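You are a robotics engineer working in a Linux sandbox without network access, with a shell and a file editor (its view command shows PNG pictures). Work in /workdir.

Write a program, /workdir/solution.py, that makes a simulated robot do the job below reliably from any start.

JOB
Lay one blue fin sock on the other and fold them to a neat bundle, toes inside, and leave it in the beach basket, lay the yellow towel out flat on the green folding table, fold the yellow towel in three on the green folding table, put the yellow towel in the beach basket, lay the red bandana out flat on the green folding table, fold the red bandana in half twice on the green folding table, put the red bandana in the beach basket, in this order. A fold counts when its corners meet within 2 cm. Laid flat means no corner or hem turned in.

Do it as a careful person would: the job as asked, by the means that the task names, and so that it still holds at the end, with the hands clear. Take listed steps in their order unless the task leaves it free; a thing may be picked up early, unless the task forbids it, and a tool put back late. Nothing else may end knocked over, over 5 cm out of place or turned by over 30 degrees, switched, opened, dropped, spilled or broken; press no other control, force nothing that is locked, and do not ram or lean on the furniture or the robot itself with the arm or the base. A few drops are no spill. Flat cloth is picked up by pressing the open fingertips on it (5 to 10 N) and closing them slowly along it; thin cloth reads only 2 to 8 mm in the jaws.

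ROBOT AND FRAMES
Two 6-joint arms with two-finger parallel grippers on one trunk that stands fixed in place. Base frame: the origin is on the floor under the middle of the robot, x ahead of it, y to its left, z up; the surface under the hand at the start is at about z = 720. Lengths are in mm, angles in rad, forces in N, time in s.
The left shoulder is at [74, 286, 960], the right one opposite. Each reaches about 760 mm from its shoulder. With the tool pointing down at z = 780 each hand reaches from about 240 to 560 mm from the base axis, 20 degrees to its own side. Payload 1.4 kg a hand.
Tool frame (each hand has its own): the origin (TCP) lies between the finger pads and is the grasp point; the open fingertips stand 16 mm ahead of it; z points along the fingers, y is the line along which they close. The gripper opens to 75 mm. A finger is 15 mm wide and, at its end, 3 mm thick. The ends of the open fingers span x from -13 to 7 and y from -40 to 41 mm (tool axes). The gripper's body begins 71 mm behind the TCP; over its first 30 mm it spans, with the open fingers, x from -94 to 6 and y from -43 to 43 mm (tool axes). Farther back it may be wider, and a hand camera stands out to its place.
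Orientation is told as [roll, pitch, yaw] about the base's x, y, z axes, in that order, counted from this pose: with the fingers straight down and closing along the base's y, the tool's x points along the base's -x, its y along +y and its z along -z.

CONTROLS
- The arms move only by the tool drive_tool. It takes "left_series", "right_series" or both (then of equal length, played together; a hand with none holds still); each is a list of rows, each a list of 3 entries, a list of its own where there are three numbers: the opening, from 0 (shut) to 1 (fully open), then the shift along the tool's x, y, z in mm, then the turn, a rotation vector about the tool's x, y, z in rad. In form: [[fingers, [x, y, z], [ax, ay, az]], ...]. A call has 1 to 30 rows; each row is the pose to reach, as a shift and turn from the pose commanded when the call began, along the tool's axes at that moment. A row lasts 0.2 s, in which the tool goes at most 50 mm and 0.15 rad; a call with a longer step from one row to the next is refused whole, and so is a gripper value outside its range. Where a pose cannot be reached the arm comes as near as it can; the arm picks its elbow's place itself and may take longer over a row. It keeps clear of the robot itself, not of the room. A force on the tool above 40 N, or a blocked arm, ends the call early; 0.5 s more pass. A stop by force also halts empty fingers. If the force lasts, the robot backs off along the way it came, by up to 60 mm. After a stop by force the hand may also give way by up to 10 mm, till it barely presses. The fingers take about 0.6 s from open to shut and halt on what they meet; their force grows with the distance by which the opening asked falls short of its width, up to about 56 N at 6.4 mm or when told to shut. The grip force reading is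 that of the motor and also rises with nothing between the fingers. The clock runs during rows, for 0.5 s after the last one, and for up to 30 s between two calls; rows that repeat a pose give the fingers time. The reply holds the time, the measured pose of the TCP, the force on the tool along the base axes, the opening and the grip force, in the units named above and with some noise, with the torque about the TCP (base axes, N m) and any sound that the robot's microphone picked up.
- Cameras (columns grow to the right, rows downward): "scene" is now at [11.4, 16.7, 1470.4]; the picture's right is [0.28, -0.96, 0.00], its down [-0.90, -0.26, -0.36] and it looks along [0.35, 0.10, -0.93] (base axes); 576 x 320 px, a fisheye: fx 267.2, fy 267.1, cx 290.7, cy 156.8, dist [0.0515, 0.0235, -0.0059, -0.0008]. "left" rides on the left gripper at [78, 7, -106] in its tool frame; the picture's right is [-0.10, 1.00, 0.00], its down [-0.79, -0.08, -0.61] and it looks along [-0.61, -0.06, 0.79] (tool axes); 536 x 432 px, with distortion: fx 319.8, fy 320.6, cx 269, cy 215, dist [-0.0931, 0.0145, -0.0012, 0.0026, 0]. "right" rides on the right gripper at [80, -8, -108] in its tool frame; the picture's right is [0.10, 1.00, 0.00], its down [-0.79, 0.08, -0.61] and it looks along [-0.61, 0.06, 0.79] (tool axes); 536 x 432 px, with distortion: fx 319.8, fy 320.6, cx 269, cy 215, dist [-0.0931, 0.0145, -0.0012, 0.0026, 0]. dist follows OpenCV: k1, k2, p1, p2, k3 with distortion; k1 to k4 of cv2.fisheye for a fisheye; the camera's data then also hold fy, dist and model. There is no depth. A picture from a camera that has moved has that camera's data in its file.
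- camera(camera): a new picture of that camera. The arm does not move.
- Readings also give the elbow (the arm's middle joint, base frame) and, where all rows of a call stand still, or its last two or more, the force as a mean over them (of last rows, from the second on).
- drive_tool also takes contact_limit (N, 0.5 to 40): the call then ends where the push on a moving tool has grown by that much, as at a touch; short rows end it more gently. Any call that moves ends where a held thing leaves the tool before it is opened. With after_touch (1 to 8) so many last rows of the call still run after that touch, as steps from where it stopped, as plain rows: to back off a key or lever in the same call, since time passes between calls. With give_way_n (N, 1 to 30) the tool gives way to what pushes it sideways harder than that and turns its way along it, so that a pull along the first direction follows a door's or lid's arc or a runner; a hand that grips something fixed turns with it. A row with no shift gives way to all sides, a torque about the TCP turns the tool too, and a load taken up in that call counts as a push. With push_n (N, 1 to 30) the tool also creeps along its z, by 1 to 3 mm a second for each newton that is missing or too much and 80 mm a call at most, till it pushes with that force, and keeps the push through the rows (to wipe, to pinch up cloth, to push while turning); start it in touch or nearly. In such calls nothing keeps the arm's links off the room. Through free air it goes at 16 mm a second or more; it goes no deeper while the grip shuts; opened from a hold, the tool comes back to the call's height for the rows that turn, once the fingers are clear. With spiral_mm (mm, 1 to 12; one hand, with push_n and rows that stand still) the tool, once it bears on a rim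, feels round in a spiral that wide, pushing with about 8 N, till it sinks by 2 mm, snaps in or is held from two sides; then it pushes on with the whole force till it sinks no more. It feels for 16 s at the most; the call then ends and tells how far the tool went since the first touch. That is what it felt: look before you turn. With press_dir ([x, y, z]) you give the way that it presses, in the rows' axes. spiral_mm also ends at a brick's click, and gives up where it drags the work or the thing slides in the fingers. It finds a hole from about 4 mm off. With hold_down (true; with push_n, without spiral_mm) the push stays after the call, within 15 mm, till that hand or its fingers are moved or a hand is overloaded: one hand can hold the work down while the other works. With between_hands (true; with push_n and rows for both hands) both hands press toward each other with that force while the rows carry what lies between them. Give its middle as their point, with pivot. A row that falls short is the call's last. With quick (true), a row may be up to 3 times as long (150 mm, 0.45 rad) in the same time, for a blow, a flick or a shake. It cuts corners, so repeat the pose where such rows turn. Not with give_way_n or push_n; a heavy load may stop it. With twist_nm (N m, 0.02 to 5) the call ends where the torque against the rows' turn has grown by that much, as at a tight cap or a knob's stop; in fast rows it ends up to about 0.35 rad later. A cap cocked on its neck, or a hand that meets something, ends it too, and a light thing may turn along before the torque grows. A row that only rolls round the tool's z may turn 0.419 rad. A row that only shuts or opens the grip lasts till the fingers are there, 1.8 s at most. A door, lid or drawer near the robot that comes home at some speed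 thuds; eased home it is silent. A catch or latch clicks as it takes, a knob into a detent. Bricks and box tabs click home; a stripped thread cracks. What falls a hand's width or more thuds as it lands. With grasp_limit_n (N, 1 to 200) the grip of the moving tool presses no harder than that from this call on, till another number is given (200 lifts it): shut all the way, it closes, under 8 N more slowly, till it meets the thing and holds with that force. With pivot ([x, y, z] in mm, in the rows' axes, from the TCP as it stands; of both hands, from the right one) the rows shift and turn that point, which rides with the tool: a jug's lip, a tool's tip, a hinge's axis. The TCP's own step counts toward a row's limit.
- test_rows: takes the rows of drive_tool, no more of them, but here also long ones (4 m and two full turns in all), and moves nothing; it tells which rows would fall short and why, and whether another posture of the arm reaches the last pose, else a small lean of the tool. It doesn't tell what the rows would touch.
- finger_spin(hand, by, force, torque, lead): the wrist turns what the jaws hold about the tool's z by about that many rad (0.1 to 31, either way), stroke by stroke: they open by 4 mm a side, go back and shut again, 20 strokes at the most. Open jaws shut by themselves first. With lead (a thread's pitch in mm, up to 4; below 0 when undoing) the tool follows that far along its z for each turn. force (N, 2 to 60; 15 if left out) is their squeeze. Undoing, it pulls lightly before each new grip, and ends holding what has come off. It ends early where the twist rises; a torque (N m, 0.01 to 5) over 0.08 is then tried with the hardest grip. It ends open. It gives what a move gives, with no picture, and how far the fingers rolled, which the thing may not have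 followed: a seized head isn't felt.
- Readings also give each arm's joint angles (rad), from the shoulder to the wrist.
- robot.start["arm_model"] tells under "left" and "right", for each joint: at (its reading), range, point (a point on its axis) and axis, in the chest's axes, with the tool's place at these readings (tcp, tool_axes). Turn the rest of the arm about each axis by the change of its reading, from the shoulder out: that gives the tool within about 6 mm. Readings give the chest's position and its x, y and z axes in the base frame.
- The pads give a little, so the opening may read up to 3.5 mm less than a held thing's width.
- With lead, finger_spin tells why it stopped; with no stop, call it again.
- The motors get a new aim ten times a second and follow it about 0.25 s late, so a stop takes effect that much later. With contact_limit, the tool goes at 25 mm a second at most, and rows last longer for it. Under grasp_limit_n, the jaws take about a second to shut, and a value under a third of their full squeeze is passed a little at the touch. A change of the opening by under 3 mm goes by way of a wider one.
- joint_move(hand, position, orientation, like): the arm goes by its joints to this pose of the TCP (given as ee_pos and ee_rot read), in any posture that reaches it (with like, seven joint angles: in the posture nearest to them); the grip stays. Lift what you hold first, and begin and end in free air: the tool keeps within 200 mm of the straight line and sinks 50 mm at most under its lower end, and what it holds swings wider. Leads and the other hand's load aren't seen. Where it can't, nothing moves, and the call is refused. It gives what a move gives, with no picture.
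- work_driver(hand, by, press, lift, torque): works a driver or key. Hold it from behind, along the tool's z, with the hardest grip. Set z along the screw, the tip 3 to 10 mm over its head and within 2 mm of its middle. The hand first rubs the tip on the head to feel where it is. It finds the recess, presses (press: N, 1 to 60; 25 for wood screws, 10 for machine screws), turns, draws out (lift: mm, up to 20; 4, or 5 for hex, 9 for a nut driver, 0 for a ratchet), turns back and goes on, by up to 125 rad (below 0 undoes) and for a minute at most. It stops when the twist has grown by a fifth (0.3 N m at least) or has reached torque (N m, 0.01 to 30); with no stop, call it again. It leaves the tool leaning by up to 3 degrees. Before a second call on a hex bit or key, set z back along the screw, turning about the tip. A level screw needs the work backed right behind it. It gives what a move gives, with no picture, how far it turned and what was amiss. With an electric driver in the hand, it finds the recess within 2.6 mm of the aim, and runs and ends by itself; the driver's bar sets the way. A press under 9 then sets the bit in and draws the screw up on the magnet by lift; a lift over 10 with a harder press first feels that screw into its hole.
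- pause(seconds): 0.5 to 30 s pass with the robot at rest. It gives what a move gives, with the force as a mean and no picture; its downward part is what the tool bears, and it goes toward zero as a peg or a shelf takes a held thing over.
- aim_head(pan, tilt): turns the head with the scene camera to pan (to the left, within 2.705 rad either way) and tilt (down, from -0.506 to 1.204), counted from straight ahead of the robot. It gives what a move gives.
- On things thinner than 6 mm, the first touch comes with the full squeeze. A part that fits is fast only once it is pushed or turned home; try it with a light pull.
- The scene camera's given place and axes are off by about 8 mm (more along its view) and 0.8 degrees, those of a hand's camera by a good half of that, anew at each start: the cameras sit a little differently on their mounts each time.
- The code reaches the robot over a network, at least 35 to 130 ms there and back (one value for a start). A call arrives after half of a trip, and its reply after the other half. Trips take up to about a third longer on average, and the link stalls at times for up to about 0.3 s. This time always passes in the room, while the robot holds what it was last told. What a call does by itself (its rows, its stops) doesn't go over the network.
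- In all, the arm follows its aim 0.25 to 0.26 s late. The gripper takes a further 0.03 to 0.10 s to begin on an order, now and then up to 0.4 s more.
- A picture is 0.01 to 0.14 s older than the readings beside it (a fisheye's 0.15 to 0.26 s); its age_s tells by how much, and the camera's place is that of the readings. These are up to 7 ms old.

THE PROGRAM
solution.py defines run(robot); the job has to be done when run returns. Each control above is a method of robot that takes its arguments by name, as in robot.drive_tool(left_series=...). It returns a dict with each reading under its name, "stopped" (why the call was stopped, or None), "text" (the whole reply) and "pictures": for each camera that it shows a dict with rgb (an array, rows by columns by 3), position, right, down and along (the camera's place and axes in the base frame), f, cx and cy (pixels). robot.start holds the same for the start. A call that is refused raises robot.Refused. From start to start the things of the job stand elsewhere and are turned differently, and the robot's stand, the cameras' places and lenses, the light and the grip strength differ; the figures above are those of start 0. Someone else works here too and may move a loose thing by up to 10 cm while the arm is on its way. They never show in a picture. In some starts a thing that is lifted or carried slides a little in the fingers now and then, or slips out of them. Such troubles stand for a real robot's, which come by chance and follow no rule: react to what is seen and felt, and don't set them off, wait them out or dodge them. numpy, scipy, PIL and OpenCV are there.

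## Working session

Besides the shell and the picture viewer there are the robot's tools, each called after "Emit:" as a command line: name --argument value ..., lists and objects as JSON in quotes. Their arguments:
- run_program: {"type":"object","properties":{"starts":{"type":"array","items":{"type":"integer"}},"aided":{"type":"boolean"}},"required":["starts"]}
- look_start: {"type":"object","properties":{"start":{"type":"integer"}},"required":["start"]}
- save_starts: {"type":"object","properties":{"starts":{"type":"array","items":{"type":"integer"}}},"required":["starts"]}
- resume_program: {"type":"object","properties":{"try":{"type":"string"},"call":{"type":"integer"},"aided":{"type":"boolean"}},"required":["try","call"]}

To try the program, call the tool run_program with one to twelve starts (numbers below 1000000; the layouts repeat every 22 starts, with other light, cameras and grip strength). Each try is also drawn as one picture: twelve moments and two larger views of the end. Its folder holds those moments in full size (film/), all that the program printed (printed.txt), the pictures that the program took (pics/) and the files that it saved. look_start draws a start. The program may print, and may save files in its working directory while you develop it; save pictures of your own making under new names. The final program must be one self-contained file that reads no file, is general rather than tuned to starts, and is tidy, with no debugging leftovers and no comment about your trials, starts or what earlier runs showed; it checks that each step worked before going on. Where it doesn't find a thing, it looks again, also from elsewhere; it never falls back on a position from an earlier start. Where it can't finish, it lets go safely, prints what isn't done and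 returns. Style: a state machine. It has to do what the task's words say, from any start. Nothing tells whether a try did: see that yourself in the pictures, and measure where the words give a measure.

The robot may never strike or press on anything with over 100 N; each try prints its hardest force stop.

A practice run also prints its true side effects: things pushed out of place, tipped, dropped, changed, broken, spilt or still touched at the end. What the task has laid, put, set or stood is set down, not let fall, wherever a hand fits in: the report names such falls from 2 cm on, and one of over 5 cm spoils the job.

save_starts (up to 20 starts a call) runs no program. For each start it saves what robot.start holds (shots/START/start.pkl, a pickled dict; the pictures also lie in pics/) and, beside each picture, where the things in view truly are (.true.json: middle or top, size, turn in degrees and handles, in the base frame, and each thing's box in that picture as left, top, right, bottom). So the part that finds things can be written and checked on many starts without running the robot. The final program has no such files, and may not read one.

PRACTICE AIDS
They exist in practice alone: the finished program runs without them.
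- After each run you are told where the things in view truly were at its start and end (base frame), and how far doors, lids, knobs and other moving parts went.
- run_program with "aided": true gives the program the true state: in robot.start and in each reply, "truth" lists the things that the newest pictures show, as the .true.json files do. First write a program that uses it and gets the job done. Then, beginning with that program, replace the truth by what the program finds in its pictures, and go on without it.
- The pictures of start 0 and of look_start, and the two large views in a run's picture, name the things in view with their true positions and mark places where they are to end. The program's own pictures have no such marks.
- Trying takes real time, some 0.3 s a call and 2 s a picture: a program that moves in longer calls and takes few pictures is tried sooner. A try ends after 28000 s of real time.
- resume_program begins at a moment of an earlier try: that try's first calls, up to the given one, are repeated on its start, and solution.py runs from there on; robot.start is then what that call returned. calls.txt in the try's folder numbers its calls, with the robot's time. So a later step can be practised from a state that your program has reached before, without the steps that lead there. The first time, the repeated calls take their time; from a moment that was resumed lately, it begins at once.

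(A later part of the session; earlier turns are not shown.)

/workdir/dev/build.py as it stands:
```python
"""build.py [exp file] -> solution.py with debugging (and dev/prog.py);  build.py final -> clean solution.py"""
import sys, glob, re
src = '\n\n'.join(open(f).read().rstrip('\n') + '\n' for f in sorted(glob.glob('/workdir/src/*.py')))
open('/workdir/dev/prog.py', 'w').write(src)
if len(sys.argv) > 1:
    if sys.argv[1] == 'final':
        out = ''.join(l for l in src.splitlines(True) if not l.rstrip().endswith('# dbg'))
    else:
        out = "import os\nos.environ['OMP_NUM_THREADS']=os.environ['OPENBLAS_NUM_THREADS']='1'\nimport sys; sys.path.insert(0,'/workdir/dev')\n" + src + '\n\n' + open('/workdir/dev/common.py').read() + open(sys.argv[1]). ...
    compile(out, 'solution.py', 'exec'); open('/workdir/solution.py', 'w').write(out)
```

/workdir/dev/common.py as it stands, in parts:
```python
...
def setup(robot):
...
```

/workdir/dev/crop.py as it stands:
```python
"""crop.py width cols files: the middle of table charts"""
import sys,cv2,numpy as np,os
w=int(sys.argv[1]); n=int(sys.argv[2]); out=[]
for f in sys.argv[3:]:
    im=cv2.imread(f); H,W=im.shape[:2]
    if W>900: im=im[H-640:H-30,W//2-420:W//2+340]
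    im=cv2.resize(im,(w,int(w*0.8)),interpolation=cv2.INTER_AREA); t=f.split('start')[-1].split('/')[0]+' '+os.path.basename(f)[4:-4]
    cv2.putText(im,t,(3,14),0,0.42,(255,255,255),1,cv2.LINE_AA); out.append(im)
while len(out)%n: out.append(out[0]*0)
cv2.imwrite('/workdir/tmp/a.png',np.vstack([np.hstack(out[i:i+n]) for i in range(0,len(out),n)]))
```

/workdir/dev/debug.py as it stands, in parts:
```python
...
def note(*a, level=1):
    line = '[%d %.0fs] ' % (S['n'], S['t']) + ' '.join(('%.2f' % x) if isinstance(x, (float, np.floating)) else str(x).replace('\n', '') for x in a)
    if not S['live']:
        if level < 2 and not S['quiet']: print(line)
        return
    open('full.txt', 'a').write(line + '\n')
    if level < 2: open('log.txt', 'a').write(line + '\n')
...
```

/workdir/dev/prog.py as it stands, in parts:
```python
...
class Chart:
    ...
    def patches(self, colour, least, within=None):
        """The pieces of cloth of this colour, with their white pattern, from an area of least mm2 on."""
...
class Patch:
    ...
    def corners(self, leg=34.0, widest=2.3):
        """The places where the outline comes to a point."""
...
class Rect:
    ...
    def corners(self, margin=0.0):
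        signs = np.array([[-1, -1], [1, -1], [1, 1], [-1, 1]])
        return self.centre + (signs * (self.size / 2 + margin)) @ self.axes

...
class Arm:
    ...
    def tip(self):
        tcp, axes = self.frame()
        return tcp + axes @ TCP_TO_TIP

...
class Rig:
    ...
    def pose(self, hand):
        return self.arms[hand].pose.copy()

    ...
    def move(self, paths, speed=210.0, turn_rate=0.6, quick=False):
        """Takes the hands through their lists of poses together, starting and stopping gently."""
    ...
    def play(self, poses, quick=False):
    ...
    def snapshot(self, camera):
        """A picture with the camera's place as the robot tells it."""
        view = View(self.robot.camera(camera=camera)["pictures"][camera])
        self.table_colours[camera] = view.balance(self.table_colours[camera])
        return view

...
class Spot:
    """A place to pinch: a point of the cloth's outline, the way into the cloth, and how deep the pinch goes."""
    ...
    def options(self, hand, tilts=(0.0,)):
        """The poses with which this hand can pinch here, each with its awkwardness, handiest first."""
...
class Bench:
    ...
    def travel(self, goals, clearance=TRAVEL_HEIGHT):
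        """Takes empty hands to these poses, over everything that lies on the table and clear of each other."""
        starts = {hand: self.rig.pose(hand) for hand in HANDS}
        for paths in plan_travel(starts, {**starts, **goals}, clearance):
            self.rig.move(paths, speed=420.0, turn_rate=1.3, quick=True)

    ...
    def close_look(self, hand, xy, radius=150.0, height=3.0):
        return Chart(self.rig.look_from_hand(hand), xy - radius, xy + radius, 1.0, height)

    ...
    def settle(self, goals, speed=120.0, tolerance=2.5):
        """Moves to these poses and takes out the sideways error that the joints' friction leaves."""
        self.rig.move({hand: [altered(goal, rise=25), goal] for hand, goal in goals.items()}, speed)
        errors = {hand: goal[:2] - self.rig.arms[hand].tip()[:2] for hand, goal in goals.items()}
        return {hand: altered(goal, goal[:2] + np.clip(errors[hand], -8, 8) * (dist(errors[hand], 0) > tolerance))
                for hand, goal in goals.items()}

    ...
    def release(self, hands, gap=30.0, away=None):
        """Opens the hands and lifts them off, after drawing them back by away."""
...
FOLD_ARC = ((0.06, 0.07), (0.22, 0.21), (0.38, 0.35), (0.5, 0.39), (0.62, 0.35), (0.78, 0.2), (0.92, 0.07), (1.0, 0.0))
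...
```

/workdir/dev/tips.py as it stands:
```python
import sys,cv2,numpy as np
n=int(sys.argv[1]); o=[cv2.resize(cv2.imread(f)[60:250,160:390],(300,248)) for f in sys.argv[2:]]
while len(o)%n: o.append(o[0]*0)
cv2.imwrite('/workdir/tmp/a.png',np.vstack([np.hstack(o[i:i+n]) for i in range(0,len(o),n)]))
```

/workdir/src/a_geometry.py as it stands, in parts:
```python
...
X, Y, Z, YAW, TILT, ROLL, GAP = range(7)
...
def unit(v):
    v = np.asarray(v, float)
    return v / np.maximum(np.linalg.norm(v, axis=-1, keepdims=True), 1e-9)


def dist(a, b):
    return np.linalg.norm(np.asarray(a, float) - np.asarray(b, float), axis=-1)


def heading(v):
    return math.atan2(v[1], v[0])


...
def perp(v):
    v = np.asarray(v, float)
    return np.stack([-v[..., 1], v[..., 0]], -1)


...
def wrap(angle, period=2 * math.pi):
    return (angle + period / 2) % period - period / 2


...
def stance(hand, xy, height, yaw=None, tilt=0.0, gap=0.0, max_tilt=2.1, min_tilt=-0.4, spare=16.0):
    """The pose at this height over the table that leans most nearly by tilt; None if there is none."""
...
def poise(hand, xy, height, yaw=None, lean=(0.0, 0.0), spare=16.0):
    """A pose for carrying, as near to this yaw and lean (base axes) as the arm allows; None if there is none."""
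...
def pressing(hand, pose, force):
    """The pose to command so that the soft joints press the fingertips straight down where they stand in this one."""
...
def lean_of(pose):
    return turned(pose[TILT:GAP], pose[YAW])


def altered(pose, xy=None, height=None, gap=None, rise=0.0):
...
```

Emit:
resume_program --try "012_start6" --call 176 --aided true

```text
start 6: the program ran to its end; ended at 427 s after 71 calls; force stops 0; side effects: none; picture: runs/016_start6/film.png
truly, at the start (base frame, mm): beach basket top [477.0, -447.0, 724.0], turned -92.0 degrees; blue fin sock middle [380.0, 26.0, 723.0], its own corners (two of the hem, then the upper outer ends) [[229.0, 134.0, 726.0], [343.0, -50.0, 722.0], [566.0, -33.0, 723.0], [556.0, 42.0, 726.0]], the middle of its top edge [359.0, 47.0, 722.0], 100% lying open; blue fin sock middle [375.0, -151.0, 723.0], its own corners (two of the hem, then the upper outer ends) [[254.0, -9.0, 726.0], [320.0, -215.0, 722.0], [541.0, -253.0, 723.0], [549.0, -178.0, 726.0]], the middle of its top edge [359.0, -125.0, 722.0], 100% lying open; yellow towel middle [391.0, 384.0, 742.0], its own corners [[342.0, 403.0, 723.0], [410.0, 524.0, 723.0], [455.0, 465.0, 731.0], [322.0, 236.0, 734.0]], 25% lying open; green folding table top [500.0, -40.0, 720.0], turned -90.0 degrees; red bandana middle [680.0, 348.0, 756.0], its own corners [[709.0, 350.0, 721.0], [583.0, 249.0, 729.0], [731.0, 330.0, 728.0], [754.0, 475.0, 721.0]], 13% lying open
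truly, at the end (base frame, mm): beach basket top [475.0, -449.0, 724.0], turned -91.0 degrees; blue fin sock middle [406.0, -454.0, 736.0], its own corners (two of the hem, then the upper outer ends) [[425.0, -461.0, 725.0], [336.0, -462.0, 725.0], [426.0, -488.0, 726.0], [434.0, -503.0, 729.0]], the middle of its top edge [402.0, -455.0, 745.0], 35% lying open; blue fin sock middle [412.0, -452.0, 756.0], its own corners (two of the hem, then the upper outer ends) [[423.0, -447.0, 748.0], [344.0, -434.0, 771.0], [430.0, -493.0, 744.0], [458.0, -447.0, 730.0]], the middle of its top edge [411.0, -442.0, 764.0], 39% lying open; yellow towel middle [298.0, 487.0, 747.0], its own corners [[265.0, 568.0, 723.0], [297.0, 561.0, 669.0], [313.0, 572.0, 781.0], [235.0, 393.0, 723.0]], 19% lying open; green folding table top [500.0, -40.0, 720.0], turned -90.0 degrees; red bandana middle [444.0, 27.0, 724.0], its own corners [[592.0, 252.0, 721.0], [273.0, 173.0, 721.0], [266.0, -117.0, 729.0], [618.0, -119.0, 750.0]], 79% lying open; beach basket middle [475.0, -449.0, 740.0], turned -91.0 degrees
```

```bash
cd /workdir && dev/lg runs/016_start6/log.txt; python3 dev/tips.py 6 $(ls runs/016_start6/pics/*.png | tail -n +2)
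```

```text
[2 330s] anchor left True [0.39 0.27 -0.03]
[3 331s] anchor right True [0.05 -0 -0.82]
[8 341s] TEST 44 4 7 0 tilt 0.20 cmd -30.61 tip 25.13 -1.11 721.23 [-1.3 0.4 9.5] [-0.78 0.2 -0.01]
[12 344s] 0.10 0.10 corner-tip -45.28 -7.00 -55.19
[16 351s] TEST 32 -12 7 0.00 tilt 0.30 cmd -32.31 tip 11.66 -1.96 721.84 [0.1 -0.6 9 ] [-0.79 0.3 0 ]
[20 354s] 1.70 1.70 corner-tip -0.09 5.25 6.24
[24 361s] TEST 32 -12 7 0.04 tilt 0.30 cmd -32.96 tip 10.91 -2.27 721.91 [-1.9 0.5 8.6] [-0.78 0.29 0.03]
[28 365s] 1.70 1.70 corner-tip 0.24 14.83 1.74
[32 372s] TEST 32 6 8 0 tilt 0.30 cmd -35.50 tip 20.00 -4.33 721.66 [-1.5 1.2 8.2] [-0.78 0.29 0 ]
[36 376s] 0.00 0.00 corner-tip -46.49 -7.68 -46.44
[40 383s] TEST 26 -10 8 0.00 tilt 0.30 cmd -35.70 tip 9.94 -2.48 721.48 [-3 0.5 9 ] [-0.78 0.29 -0.01]
[44 387s] 1.50 1.50 corner-tip -0.52 5.53 -3.54
[48 394s] TEST 26 5 8 0.00 tilt 0.30 cmd -35.44 tip 17.01 -2.50 722.08 [0.1 1.2 9.8] [-0.79 0.29 -0 ]
[50 395s] STOPPED stopped in row 3 left hand: the held thing left the tool; the commanded pose is now the measured one
[53 398s] 0.00 0.00 corner-tip -35.90 -2.64 -52.71
[57 404s] TEST 20 -10 8 0.00 tilt 0.30 cmd -36.26 tip 7.19 -1.66 721.01 [-2.9 0.5 11 ] [-0.78 0.3 -0.01]
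[61 412s] 0.00 0.00 corner-tip -23.55 -0.90 -43.90
[65 419s] TEST 40 -10 8 0.00 tilt 0.20 cmd -35.03 tip 16.84 -0.87 721.08 [0.4 0 11.9] [-0.79 0.2 -0 ]
[69 423s] 1.90 1.90 corner-tip -1.42 -1.14 -2.77
[71 426s] real 253.37
```

View /workdir/tmp/a.png

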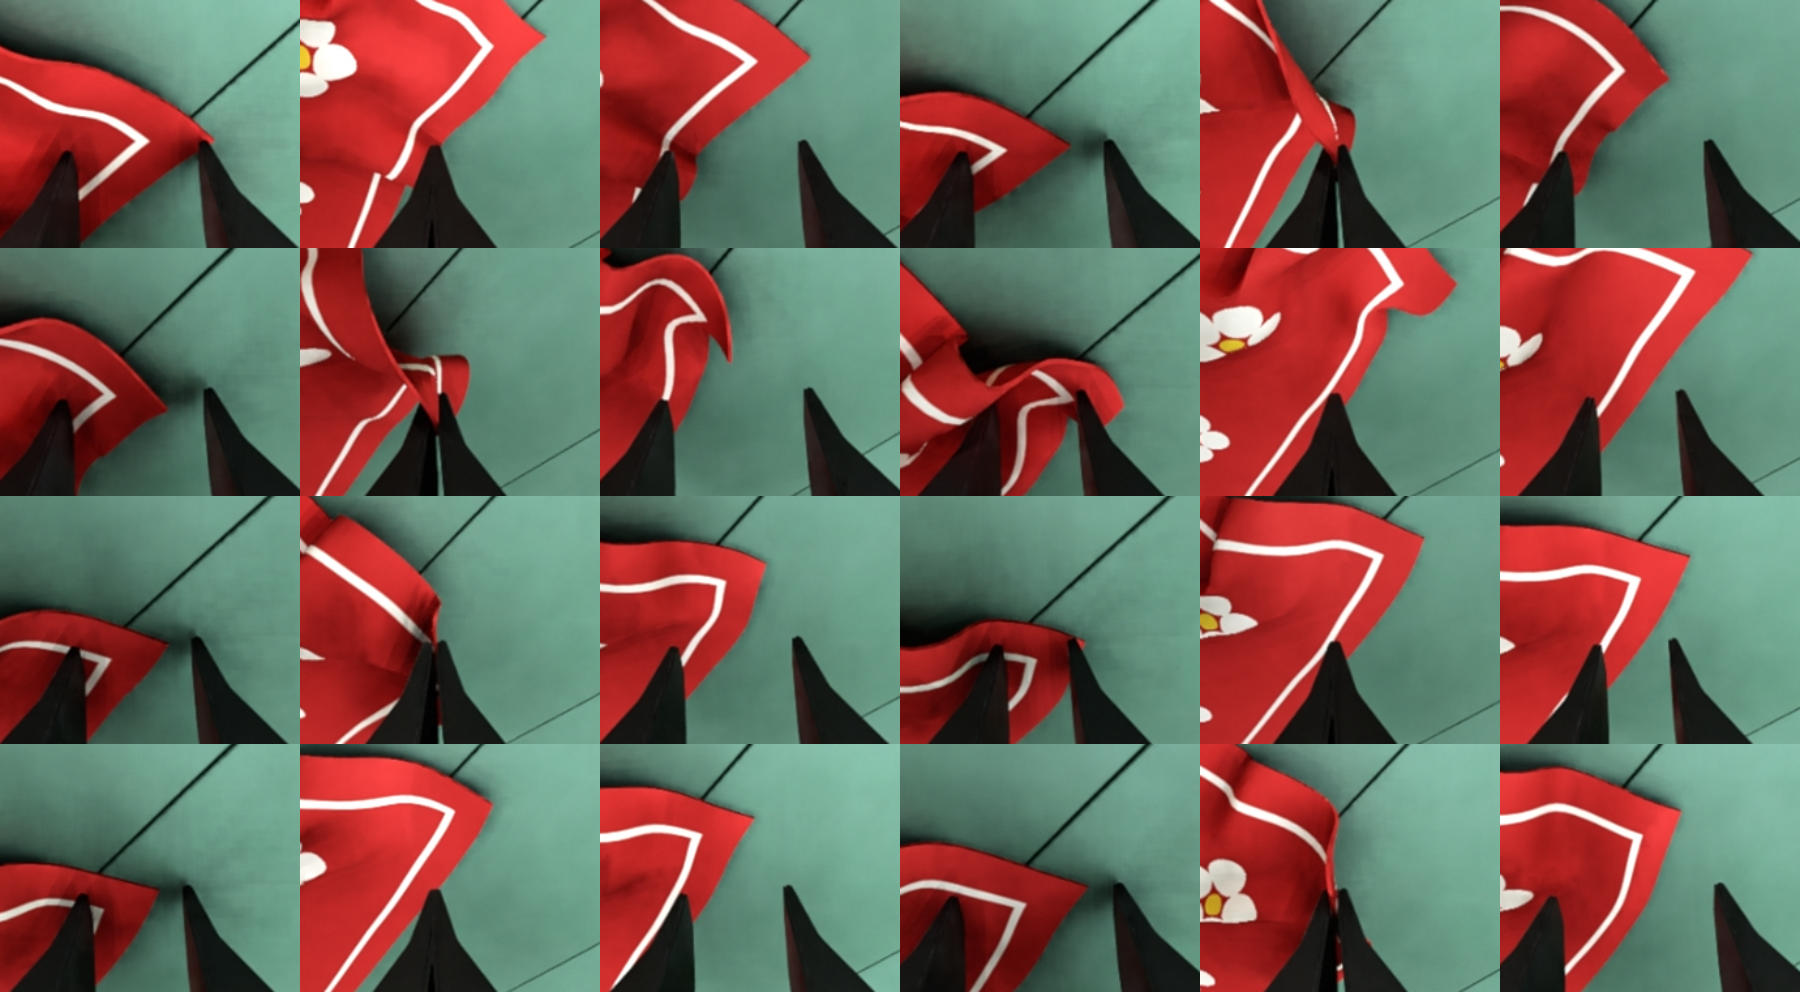

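```bash
cd /workdir && cat > dev/exp4.py <<'E'
def experiment(robot):
    b=setup(robot); rig=b.rig; h='left'; arm=rig.arms[h]
    inward=unit([-1,-1]); c=np.array([658.,207])
    p=stance(h,c+130*inward,1,gap=70.); b.travel({h:altered(p,height=30)})
    rig.move({h:[pressing(h,p,5),pressing(h,altered(p,p[:2]+[-40,0]),5),altered(p,p[:2]+[-40,0],50)]},speed=80); rig.snapshot(h)
    for i,(din,mode) in enumerate(((32,'open'),(32,'press'),(28,'open'),(28,'press'),(32,'brush'),(32,'lean'),(28,'lean'),(32,'brush'))):
        c=corners('red')[0,:2]; dout=-10
        sp=Spot(c,inward,(din+dout)/2,din-dout,0.1); p=sp.options(h)[0][1]
        rig.move({h:altered(p,height=60,gap=70)})
        ch=b.close_look(h,c); k=min([k for P in ch.patches('red',600) for k in P.corners()],key=lambda k:dist(k.point,c),default=None)
        if k is not None and dist(k.point,c)<40:
            note('seen',k.point-c,k.inward,k.angle,k.blunt); inward=k.inward; c=k.point
            sp=Spot(c,inward,(din+dout)/2,din-dout,0.1); p=sp.options(h)[0][1]
        p=b.settle({h:altered(p,height=10)},tolerance=1.5)[h]; p=altered(p,height=1); q=pressing(h,p,6)
        rig.move({h:[p,q]},speed=50)
        try: rig.play({h:[altered(q,gap=s*sp.gap) for s in(0.7,0.4,0.15,0)]})
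        except Setback: rig.play({h:[altered(q,gap=0)]})
        w=arm.width
        tgt,new=(np.array([370.,270]),unit([1,-1])) if c[0]>500 else (np.array([615.,205]),unit([-1,-1]))
        if w<0.4: note('MISS',din); b.release([h]); rig.snapshot(h); rig.snapshot(h); continue
        turn=wrap(heading(-new)-heading(inward)); st=tgt+12*new-p[:2]; lean=0.6*(mode=='lean')*new
        rig.move({h:[poise(h,p[:2]+s*st,6+8*(mode=='lean')+r*dist(st,0),p[YAW]+s*turn,(1-s)*lean_of(p)+s*lean) for s,r in FOLD_ARC]},speed=130)
        rig.snapshot(h); k=corners('red')[0]-arm.tip(); note('TEST',din,mode,w,arm.width,'corner-tip',k[:2]@new,k[:2]@perp(new),k[2],arm.tip()[2]-720)
        p=rig.pose(h); t=arm.tip()
        if mode=='press':
            q=pressing(h,altered(p,height=1),3); rig.move({h:[q,altered(q,gap=50),altered(p,height=50,gap=50)]},speed=70)
        else: b.release([h],away={h:-35*new*(mode in('brush','lean'))})
        rig.snapshot(h); k=corners('red')[0]-t; note('   after',k[:2]@new,k[:2]@perp(new),corners('red')[0,2]-720); inward=new
E
python3 dev/build.py dev/exp4.py
```

```text
(no output)
```

Emit:
resume_program --try "012_start6" --call 176 --aided true

```text
start 6: the program ran to its end; ended at 375 s after 27 calls; force stops 0; side effects: none; picture: runs/017_start6/film.png
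truly, at the start (base frame, mm): beach basket top [477.0, -447.0, 724.0], turned -92.0 degrees; blue fin sock middle [380.0, 26.0, 723.0], its own corners (two of the hem, then the upper outer ends) [[229.0, 134.0, 726.0], [343.0, -50.0, 722.0], [566.0, -33.0, 723.0], [556.0, 42.0, 726.0]], the middle of its top edge [359.0, 47.0, 722.0], 100% lying open; blue fin sock middle [375.0, -151.0, 723.0], its own corners (two of the hem, then the upper outer ends) [[254.0, -9.0, 726.0], [320.0, -215.0, 722.0], [541.0, -253.0, 723.0], [549.0, -178.0, 726.0]], the middle of its top edge [359.0, -125.0, 722.0], 100% lying open; yellow towel middle [391.0, 384.0, 742.0], its own corners [[342.0, 403.0, 723.0], [410.0, 524.0, 723.0], [455.0, 465.0, 731.0], [322.0, 236.0, 734.0]], 25% lying open; green folding table top [500.0, -40.0, 720.0], turned -90.0 degrees; red bandana middle [680.0, 348.0, 756.0], its own corners [[709.0, 350.0, 721.0], [583.0, 249.0, 729.0], [731.0, 330.0, 728.0], [754.0, 475.0, 721.0]], 13% lying open
truly, at the end (base frame, mm): beach basket top [475.0, -449.0, 724.0], turned -91.0 degrees; blue fin sock middle [406.0, -454.0, 736.0], its own corners (two of the hem, then the upper outer ends) [[425.0, -461.0, 725.0], [336.0, -462.0, 725.0], [426.0, -488.0, 726.0], [434.0, -503.0, 729.0]], the middle of its top edge [402.0, -455.0, 745.0], 35% lying open; blue fin sock middle [412.0, -452.0, 756.0], its own corners (two of the hem, then the upper outer ends) [[423.0, -447.0, 748.0], [344.0, -434.0, 771.0], [430.0, -493.0, 744.0], [458.0, -447.0, 730.0]], the middle of its top edge [411.0, -442.0, 764.0], 39% lying open; yellow towel middle [298.0, 487.0, 747.0], its own corners [[265.0, 568.0, 723.0], [297.0, 561.0, 669.0], [313.0, 572.0, 781.0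], [235.0, 393.0, 723.0]], 19% lying open; green folding table top [500.0, -40.0, 720.0], turned -90.0 degrees; red bandana middle [440.0, 54.0, 726.0], its own corners [[593.0, 186.0, 753.0], [282.0, 174.0, 721.0], [276.0, -139.0, 736.0], [610.0, -3.0, 749.0]], 63% lying open; beach basket middle [475.0, -449.0, 740.0], turned -91.0 degrees
```

```bash
cd /workdir && dev/lg runs/017_start6/log.txt; python3 dev/tips.py 6 $(ls runs/017_start6/pics/*.png | tail -n +2)
```

```text
[2 330s] anchor left True [0.39 0.27 -0.03]
[3 331s] anchor right True [0.05 -0 -0.82]
[8 338s] seen [-0.99 1.52] [-0.63 -0.78] 1.42 2.41
[13 348s] TEST 32 open 2.00 2.00 corner-tip 1.09 -6.74 6.87 8.13
[16 351s] after -4.57 -10.98 1.00
[18 356s] seen [6.78 22.02] [0.54 -0.84] 1.24 10.94
[23 366s] TEST 32 press 1.80 1.80 corner-tip 7.77 6.10 14.36 10.64
[25 370s] after 16.97 -0.26 33.00
[27 375s] seen [20.88 -13.75] [-0.87 0.48] 0.89 8.01
[27 375s] Traceback most recent call last: | File "solution.py" line 1699 in run | try: experimentrobot | | File "solution.py" line 1731 in experiment | sp=Spotcinwarddin+dout/2din-dout0.1; p=sp.optionsh[0][1] | | IndexError: list index out of range | 
[27 375s] real 85.98
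```

View /workdir/tmp/a.png

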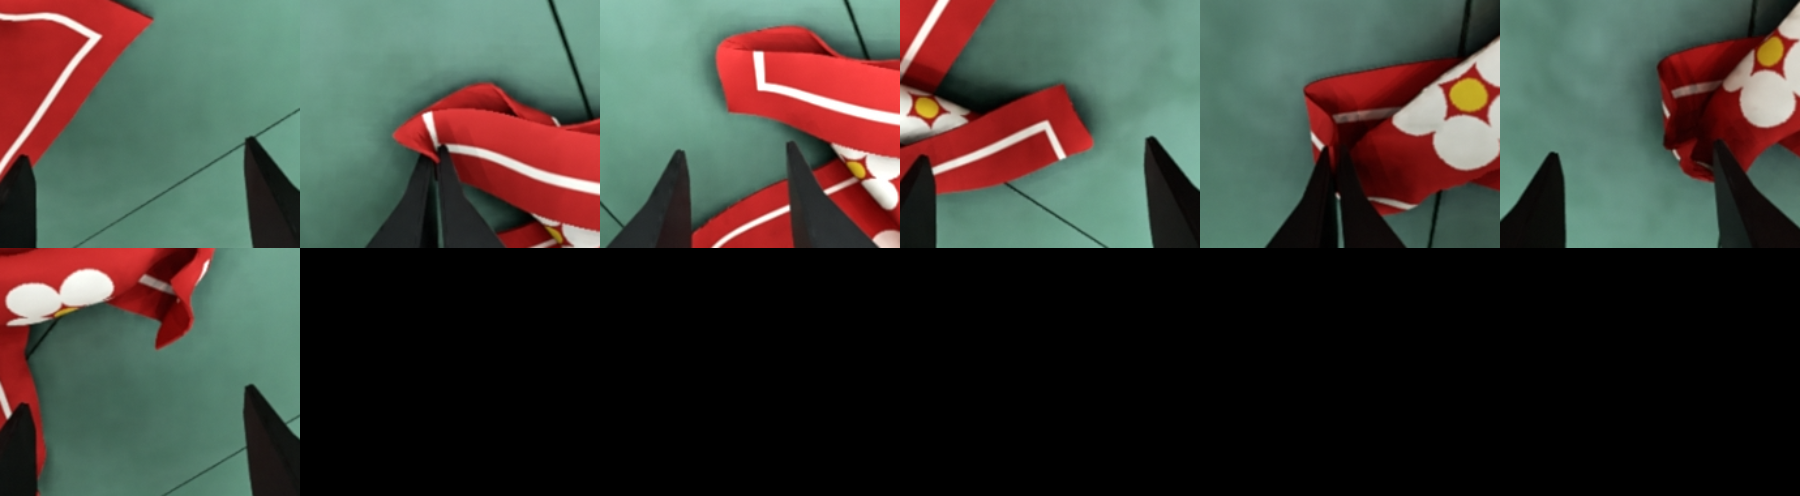

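```bash
cd /workdir && python3 dev/crop.py 230 8 $(for s in 6 14 20 4; do ls runs/012_start$s/dbg/*bandana.jpg | head -8; done) $(for s in 10 11 12; do ls runs/012_start$s/dbg/*towel.jpg | head -8; done)
```

```text
(no output)
```

View /workdir/tmp/a.png

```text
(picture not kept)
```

```bash
cd /workdir && grep -n "def pressing" -A3 src/a_geometry.py; for s in 12 14; do W=170 dev/lg runs/012_start$s/log.txt | grep -E "LOOK|pair|single|taut|SETBACK" | head -40; echo; done
```

```text
209:def pressing(hand, pose, force):
210-    """The pose to command so that the soft joints press the fingertips straight down where they stand in this one."""
211-    def tip_frame(q):
212-        chain, axes = arm_frames(hand, q)
[88 124s] LOOK open 0.26 flat False [0.39 0.02 0.03 0.06] [187 123 83 263] [257 232] 0.69
[88 124s] single 0.54 left [360.76 252.91 -0.08 0 ]
[105 153s] LOOK open 0.48 flat False [0.73 0.22 0.93 0.03] [342 218 361 191] [194 550] 0.69
[105 153s] pair 1.06 0.88 1.08 [[289  254  0.51 0  0.27] [572  -176  0.15 0.3  -0.93]]
[125 183s] taut 554.43 540.37 [3.2 #3:12 4.4 #1:13] length 228.00 [-1 0]
[132 196s] LOOK open 0.60 flat False [0.95 0.95 0.03 0.04] [448 288 469 263] [262 549] 0.62
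[132 196s] pair 1.24 1.10 1.10 [[477  135  -1.6 0  3.7] [485  -127  1.33 0  -0.55]]
[154 224s] SETBACK the two hands cannot go this way together
[169 253s] LOOK open 0.30 flat False [0.04 0.06 0.05 0.03] [215 108 382 92] [461 130] 0.78
[169 253s] single 0.21 left [619.86 65.83 -0.62 0.6 ]
[188 286s] LOOK open 0.41 flat False [0.03 0.03 0.04] [213 205 304 100] [204 444] 0.68
[188 286s] single 0.45 left [356.13 -64.37 -0.99 0 ]
[206 321s] LOOK open 0.33 flat False [0.03 0.03 0.49 0.02 0.03] [212 121 109 40] [217 372] 0.63
[206 321s] pair 0.16 0.64 0.44 [[447  235  -1.04 0  1.83] [397  -22  1.62 0  -2.93]]
[226 348s] taut 401.96 388.47 [3.1 #2:92 2.7 #0:71] length 316.00 [-1 0]
[233 361s] LOOK open 0.44 flat False [0.03 0.37 0.38 0.06 0.02] [311 288 331 57] [291 417] 0.55
[233 361s] pair 0.20 0.52 0.53 [[376  98  -1.8 0  3.9] [503  -162  0.98 0  -0.2 ]]
[254 394s] SETBACK the two hands cannot go this way together
[260 405s] LOOK open 0.35 flat False [0.15 0.03 0.04] [349 142 170 71] [425 172] 0.72
[260 405s] single 0.30 right [301.48 -55.65 -0.03 0 ]
[269 418s] SETBACK a move fell short: stopped in row 10 right hand: the held thing left the tool; the commanded pose is now the measured one
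[276 429s] LOOK open 0.24 flat False [0.76 0.02 0.02 0.06 0.05 0.01 0.16] [258 112 139 196] [263 198] 0.70
[276 429s] pair 0.10 0.91 0.20 [[476  28  -0.39 0.1  -0.4 ] [354  -133  0.55 0  -2.65]]
[301 463s] SETBACK the two hands cannot go this way together
[316 487s] LOOK open 0.28 flat False [0.02 0.03 0.36] [310 123 358 110] [394 142] 0.78
[316 487s] single 0.51 left [226.77 56.44 0.45 -0.3 ]
[333 523s] LOOK open 0.53 flat False [0.89 0.11 0.11 0.93 0.25] [404 74 400 123] [239 508] 0.66

[24 56s] LOOK open 0.15 flat False [0.03 0.85] [150 159 186 130] [280 174] 0.69
[24 56s] single 1.00 left [499.95 200.55 -0.7 0 ]
[42 90s] LOOK open 0.37 flat False [0.09 0.27] [308 216 202 302] [191 503] 0.67
[42 90s] pair 0.23 0.45 0.45 [[326  203  -1.65 0  0.08] [449  -187  1.51 0  -2.82]]
[56 116s] taut 449.15 433.54 [2.8 #1:49 1.8 #3:52] length 268.00 [-1 0]
[63 129s] LOOK open 0.45 flat False [0.56 0.56 0.78 0.09 0.05] [403 291 323 347] [281 498] 0.56
[63 129s] pair 1.50 0.71 0.93 [[473  59  -1.28 0  2.06] [277  -225  0.68 0  -1.46]]
[83 165s] taut 385.07 370.97 [2.0 #0:20 1.4 #3:87] length 332.00 [-1 0]
[86 173s] SETBACK a move fell short: out of reach
[91 178s] LOOK open 0.65 flat False [0.92 0.76 0.04 0.06] [352 364 411 151] [373 414] 0.74
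[91 178s] pair 2.51 1.07 0.91 [[613  87  -1.02 0.6  2.06] [454  -256  0.22 0  -1 ]]
[109 208s] taut 378.04 356.45 [1.6 #1:27 1.9 #2:16] length 484.00 [-1 0]
[116 227s] LOOK open 0.67 flat False [0.85 0.26 0.04 0.07 0.05] [387 226 362 258] [326 407] 0.90
[116 227s] pair 0.77 1.00 0.45 [[518  9  -1.24 0.4  2.82] [504  -176  0.63 0  -1.42]]
[129 252s] taut 186.26 142.13 [1.8 #3:132 2.1 #3:15] length 456.00 [-1 0]
[136 266s] LOOK open 0.30 flat False [0.17 0.15 0.16 0.45 0.35 0.63] [208 296 90 272] [411 192] 0.68
[136 266s] pair 0.38 0.78 0.45 [[578  37  -1.22 0.6  3.05] [241  -57  -0.79 -0.1  0.01]]
[152 293s] taut 409.62 388.17 [2.7 #2:150 3.1 #3:7] length 336.00 [-1 0]
[159 307s] LOOK open 0.47 flat False [0.13 0.31 0.09 0.07] [300 291 25 374] [309 401] 0.66
[159 307s] pair 0.19 0.45 0.45 [[513  30  -1.44 0.3  2.75] [283  -172  0.95 0  0.62]]
[172 336s] taut 326.27 311.51 [2.3 #0:82 3.9 #3:15] length 392.00 [-1 0]
[179 356s] LOOK open 0.42 flat False [0.01 0.07 0.03] [331 87 165 238] [275 375] 0.72
[179 356s] pair 0.16 0.45 0.45 [[314  162  -0.53 0  1.84] [478  -42  1.13 0.1  -2.44]]
[196 379s] taut 341.20 324.95 [2.6 #0:55 3.3 #2:90] length 284.00 [-1 0]
[203 402s] LOOK open 0.31 flat False [0.05 0.27 0.15] [199 262 110 255] [261 353] 0.58
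[203 402s] pair 0.31 0.42 0.45 [[479  37  -1.28 0.4  2.07] [358  -145  0.94 0  -2.25]]
[227 434s] taut 438.34 422.54 [2.4 #3:3 1.6 #1:60] length 268.00 [-1 0]
[234 446s] LOOK open 0.39 flat False [0.29 0.04 0.08 0.04] [341 248 230 348] [317 358] 0.59
[234 446s] pair 0.22 0.44 0.45 [[504  -22  -1.44 0.4  2.23] [358  -158  0.8  0.4  -2.11]]
[247 471s] taut 199.30 160.45 [1.9 #2:7 2.1 #2:158] length 344.00 [-1 0]
[250 480s] SETBACK a move fell short: out of reach
[256 488s] LOOK open 0.40 flat False [0.05 0.48 0.05 0.06] [148 302 140 340] [392 204] 0.87
[256 488s] pair 0.66 0.63 0.45 [[625  45  -0.6  0.6  1.65] [339  48  -0.18 0  1.49]]
[266 505s] SETBACK a move fell short: out of reach
[270 511s] SETBACK a move fell short: out of reach
[271 512s] SETBACK a move fell short: out of reach
[272 513s] SETBACK a move fell short: out of reach
```

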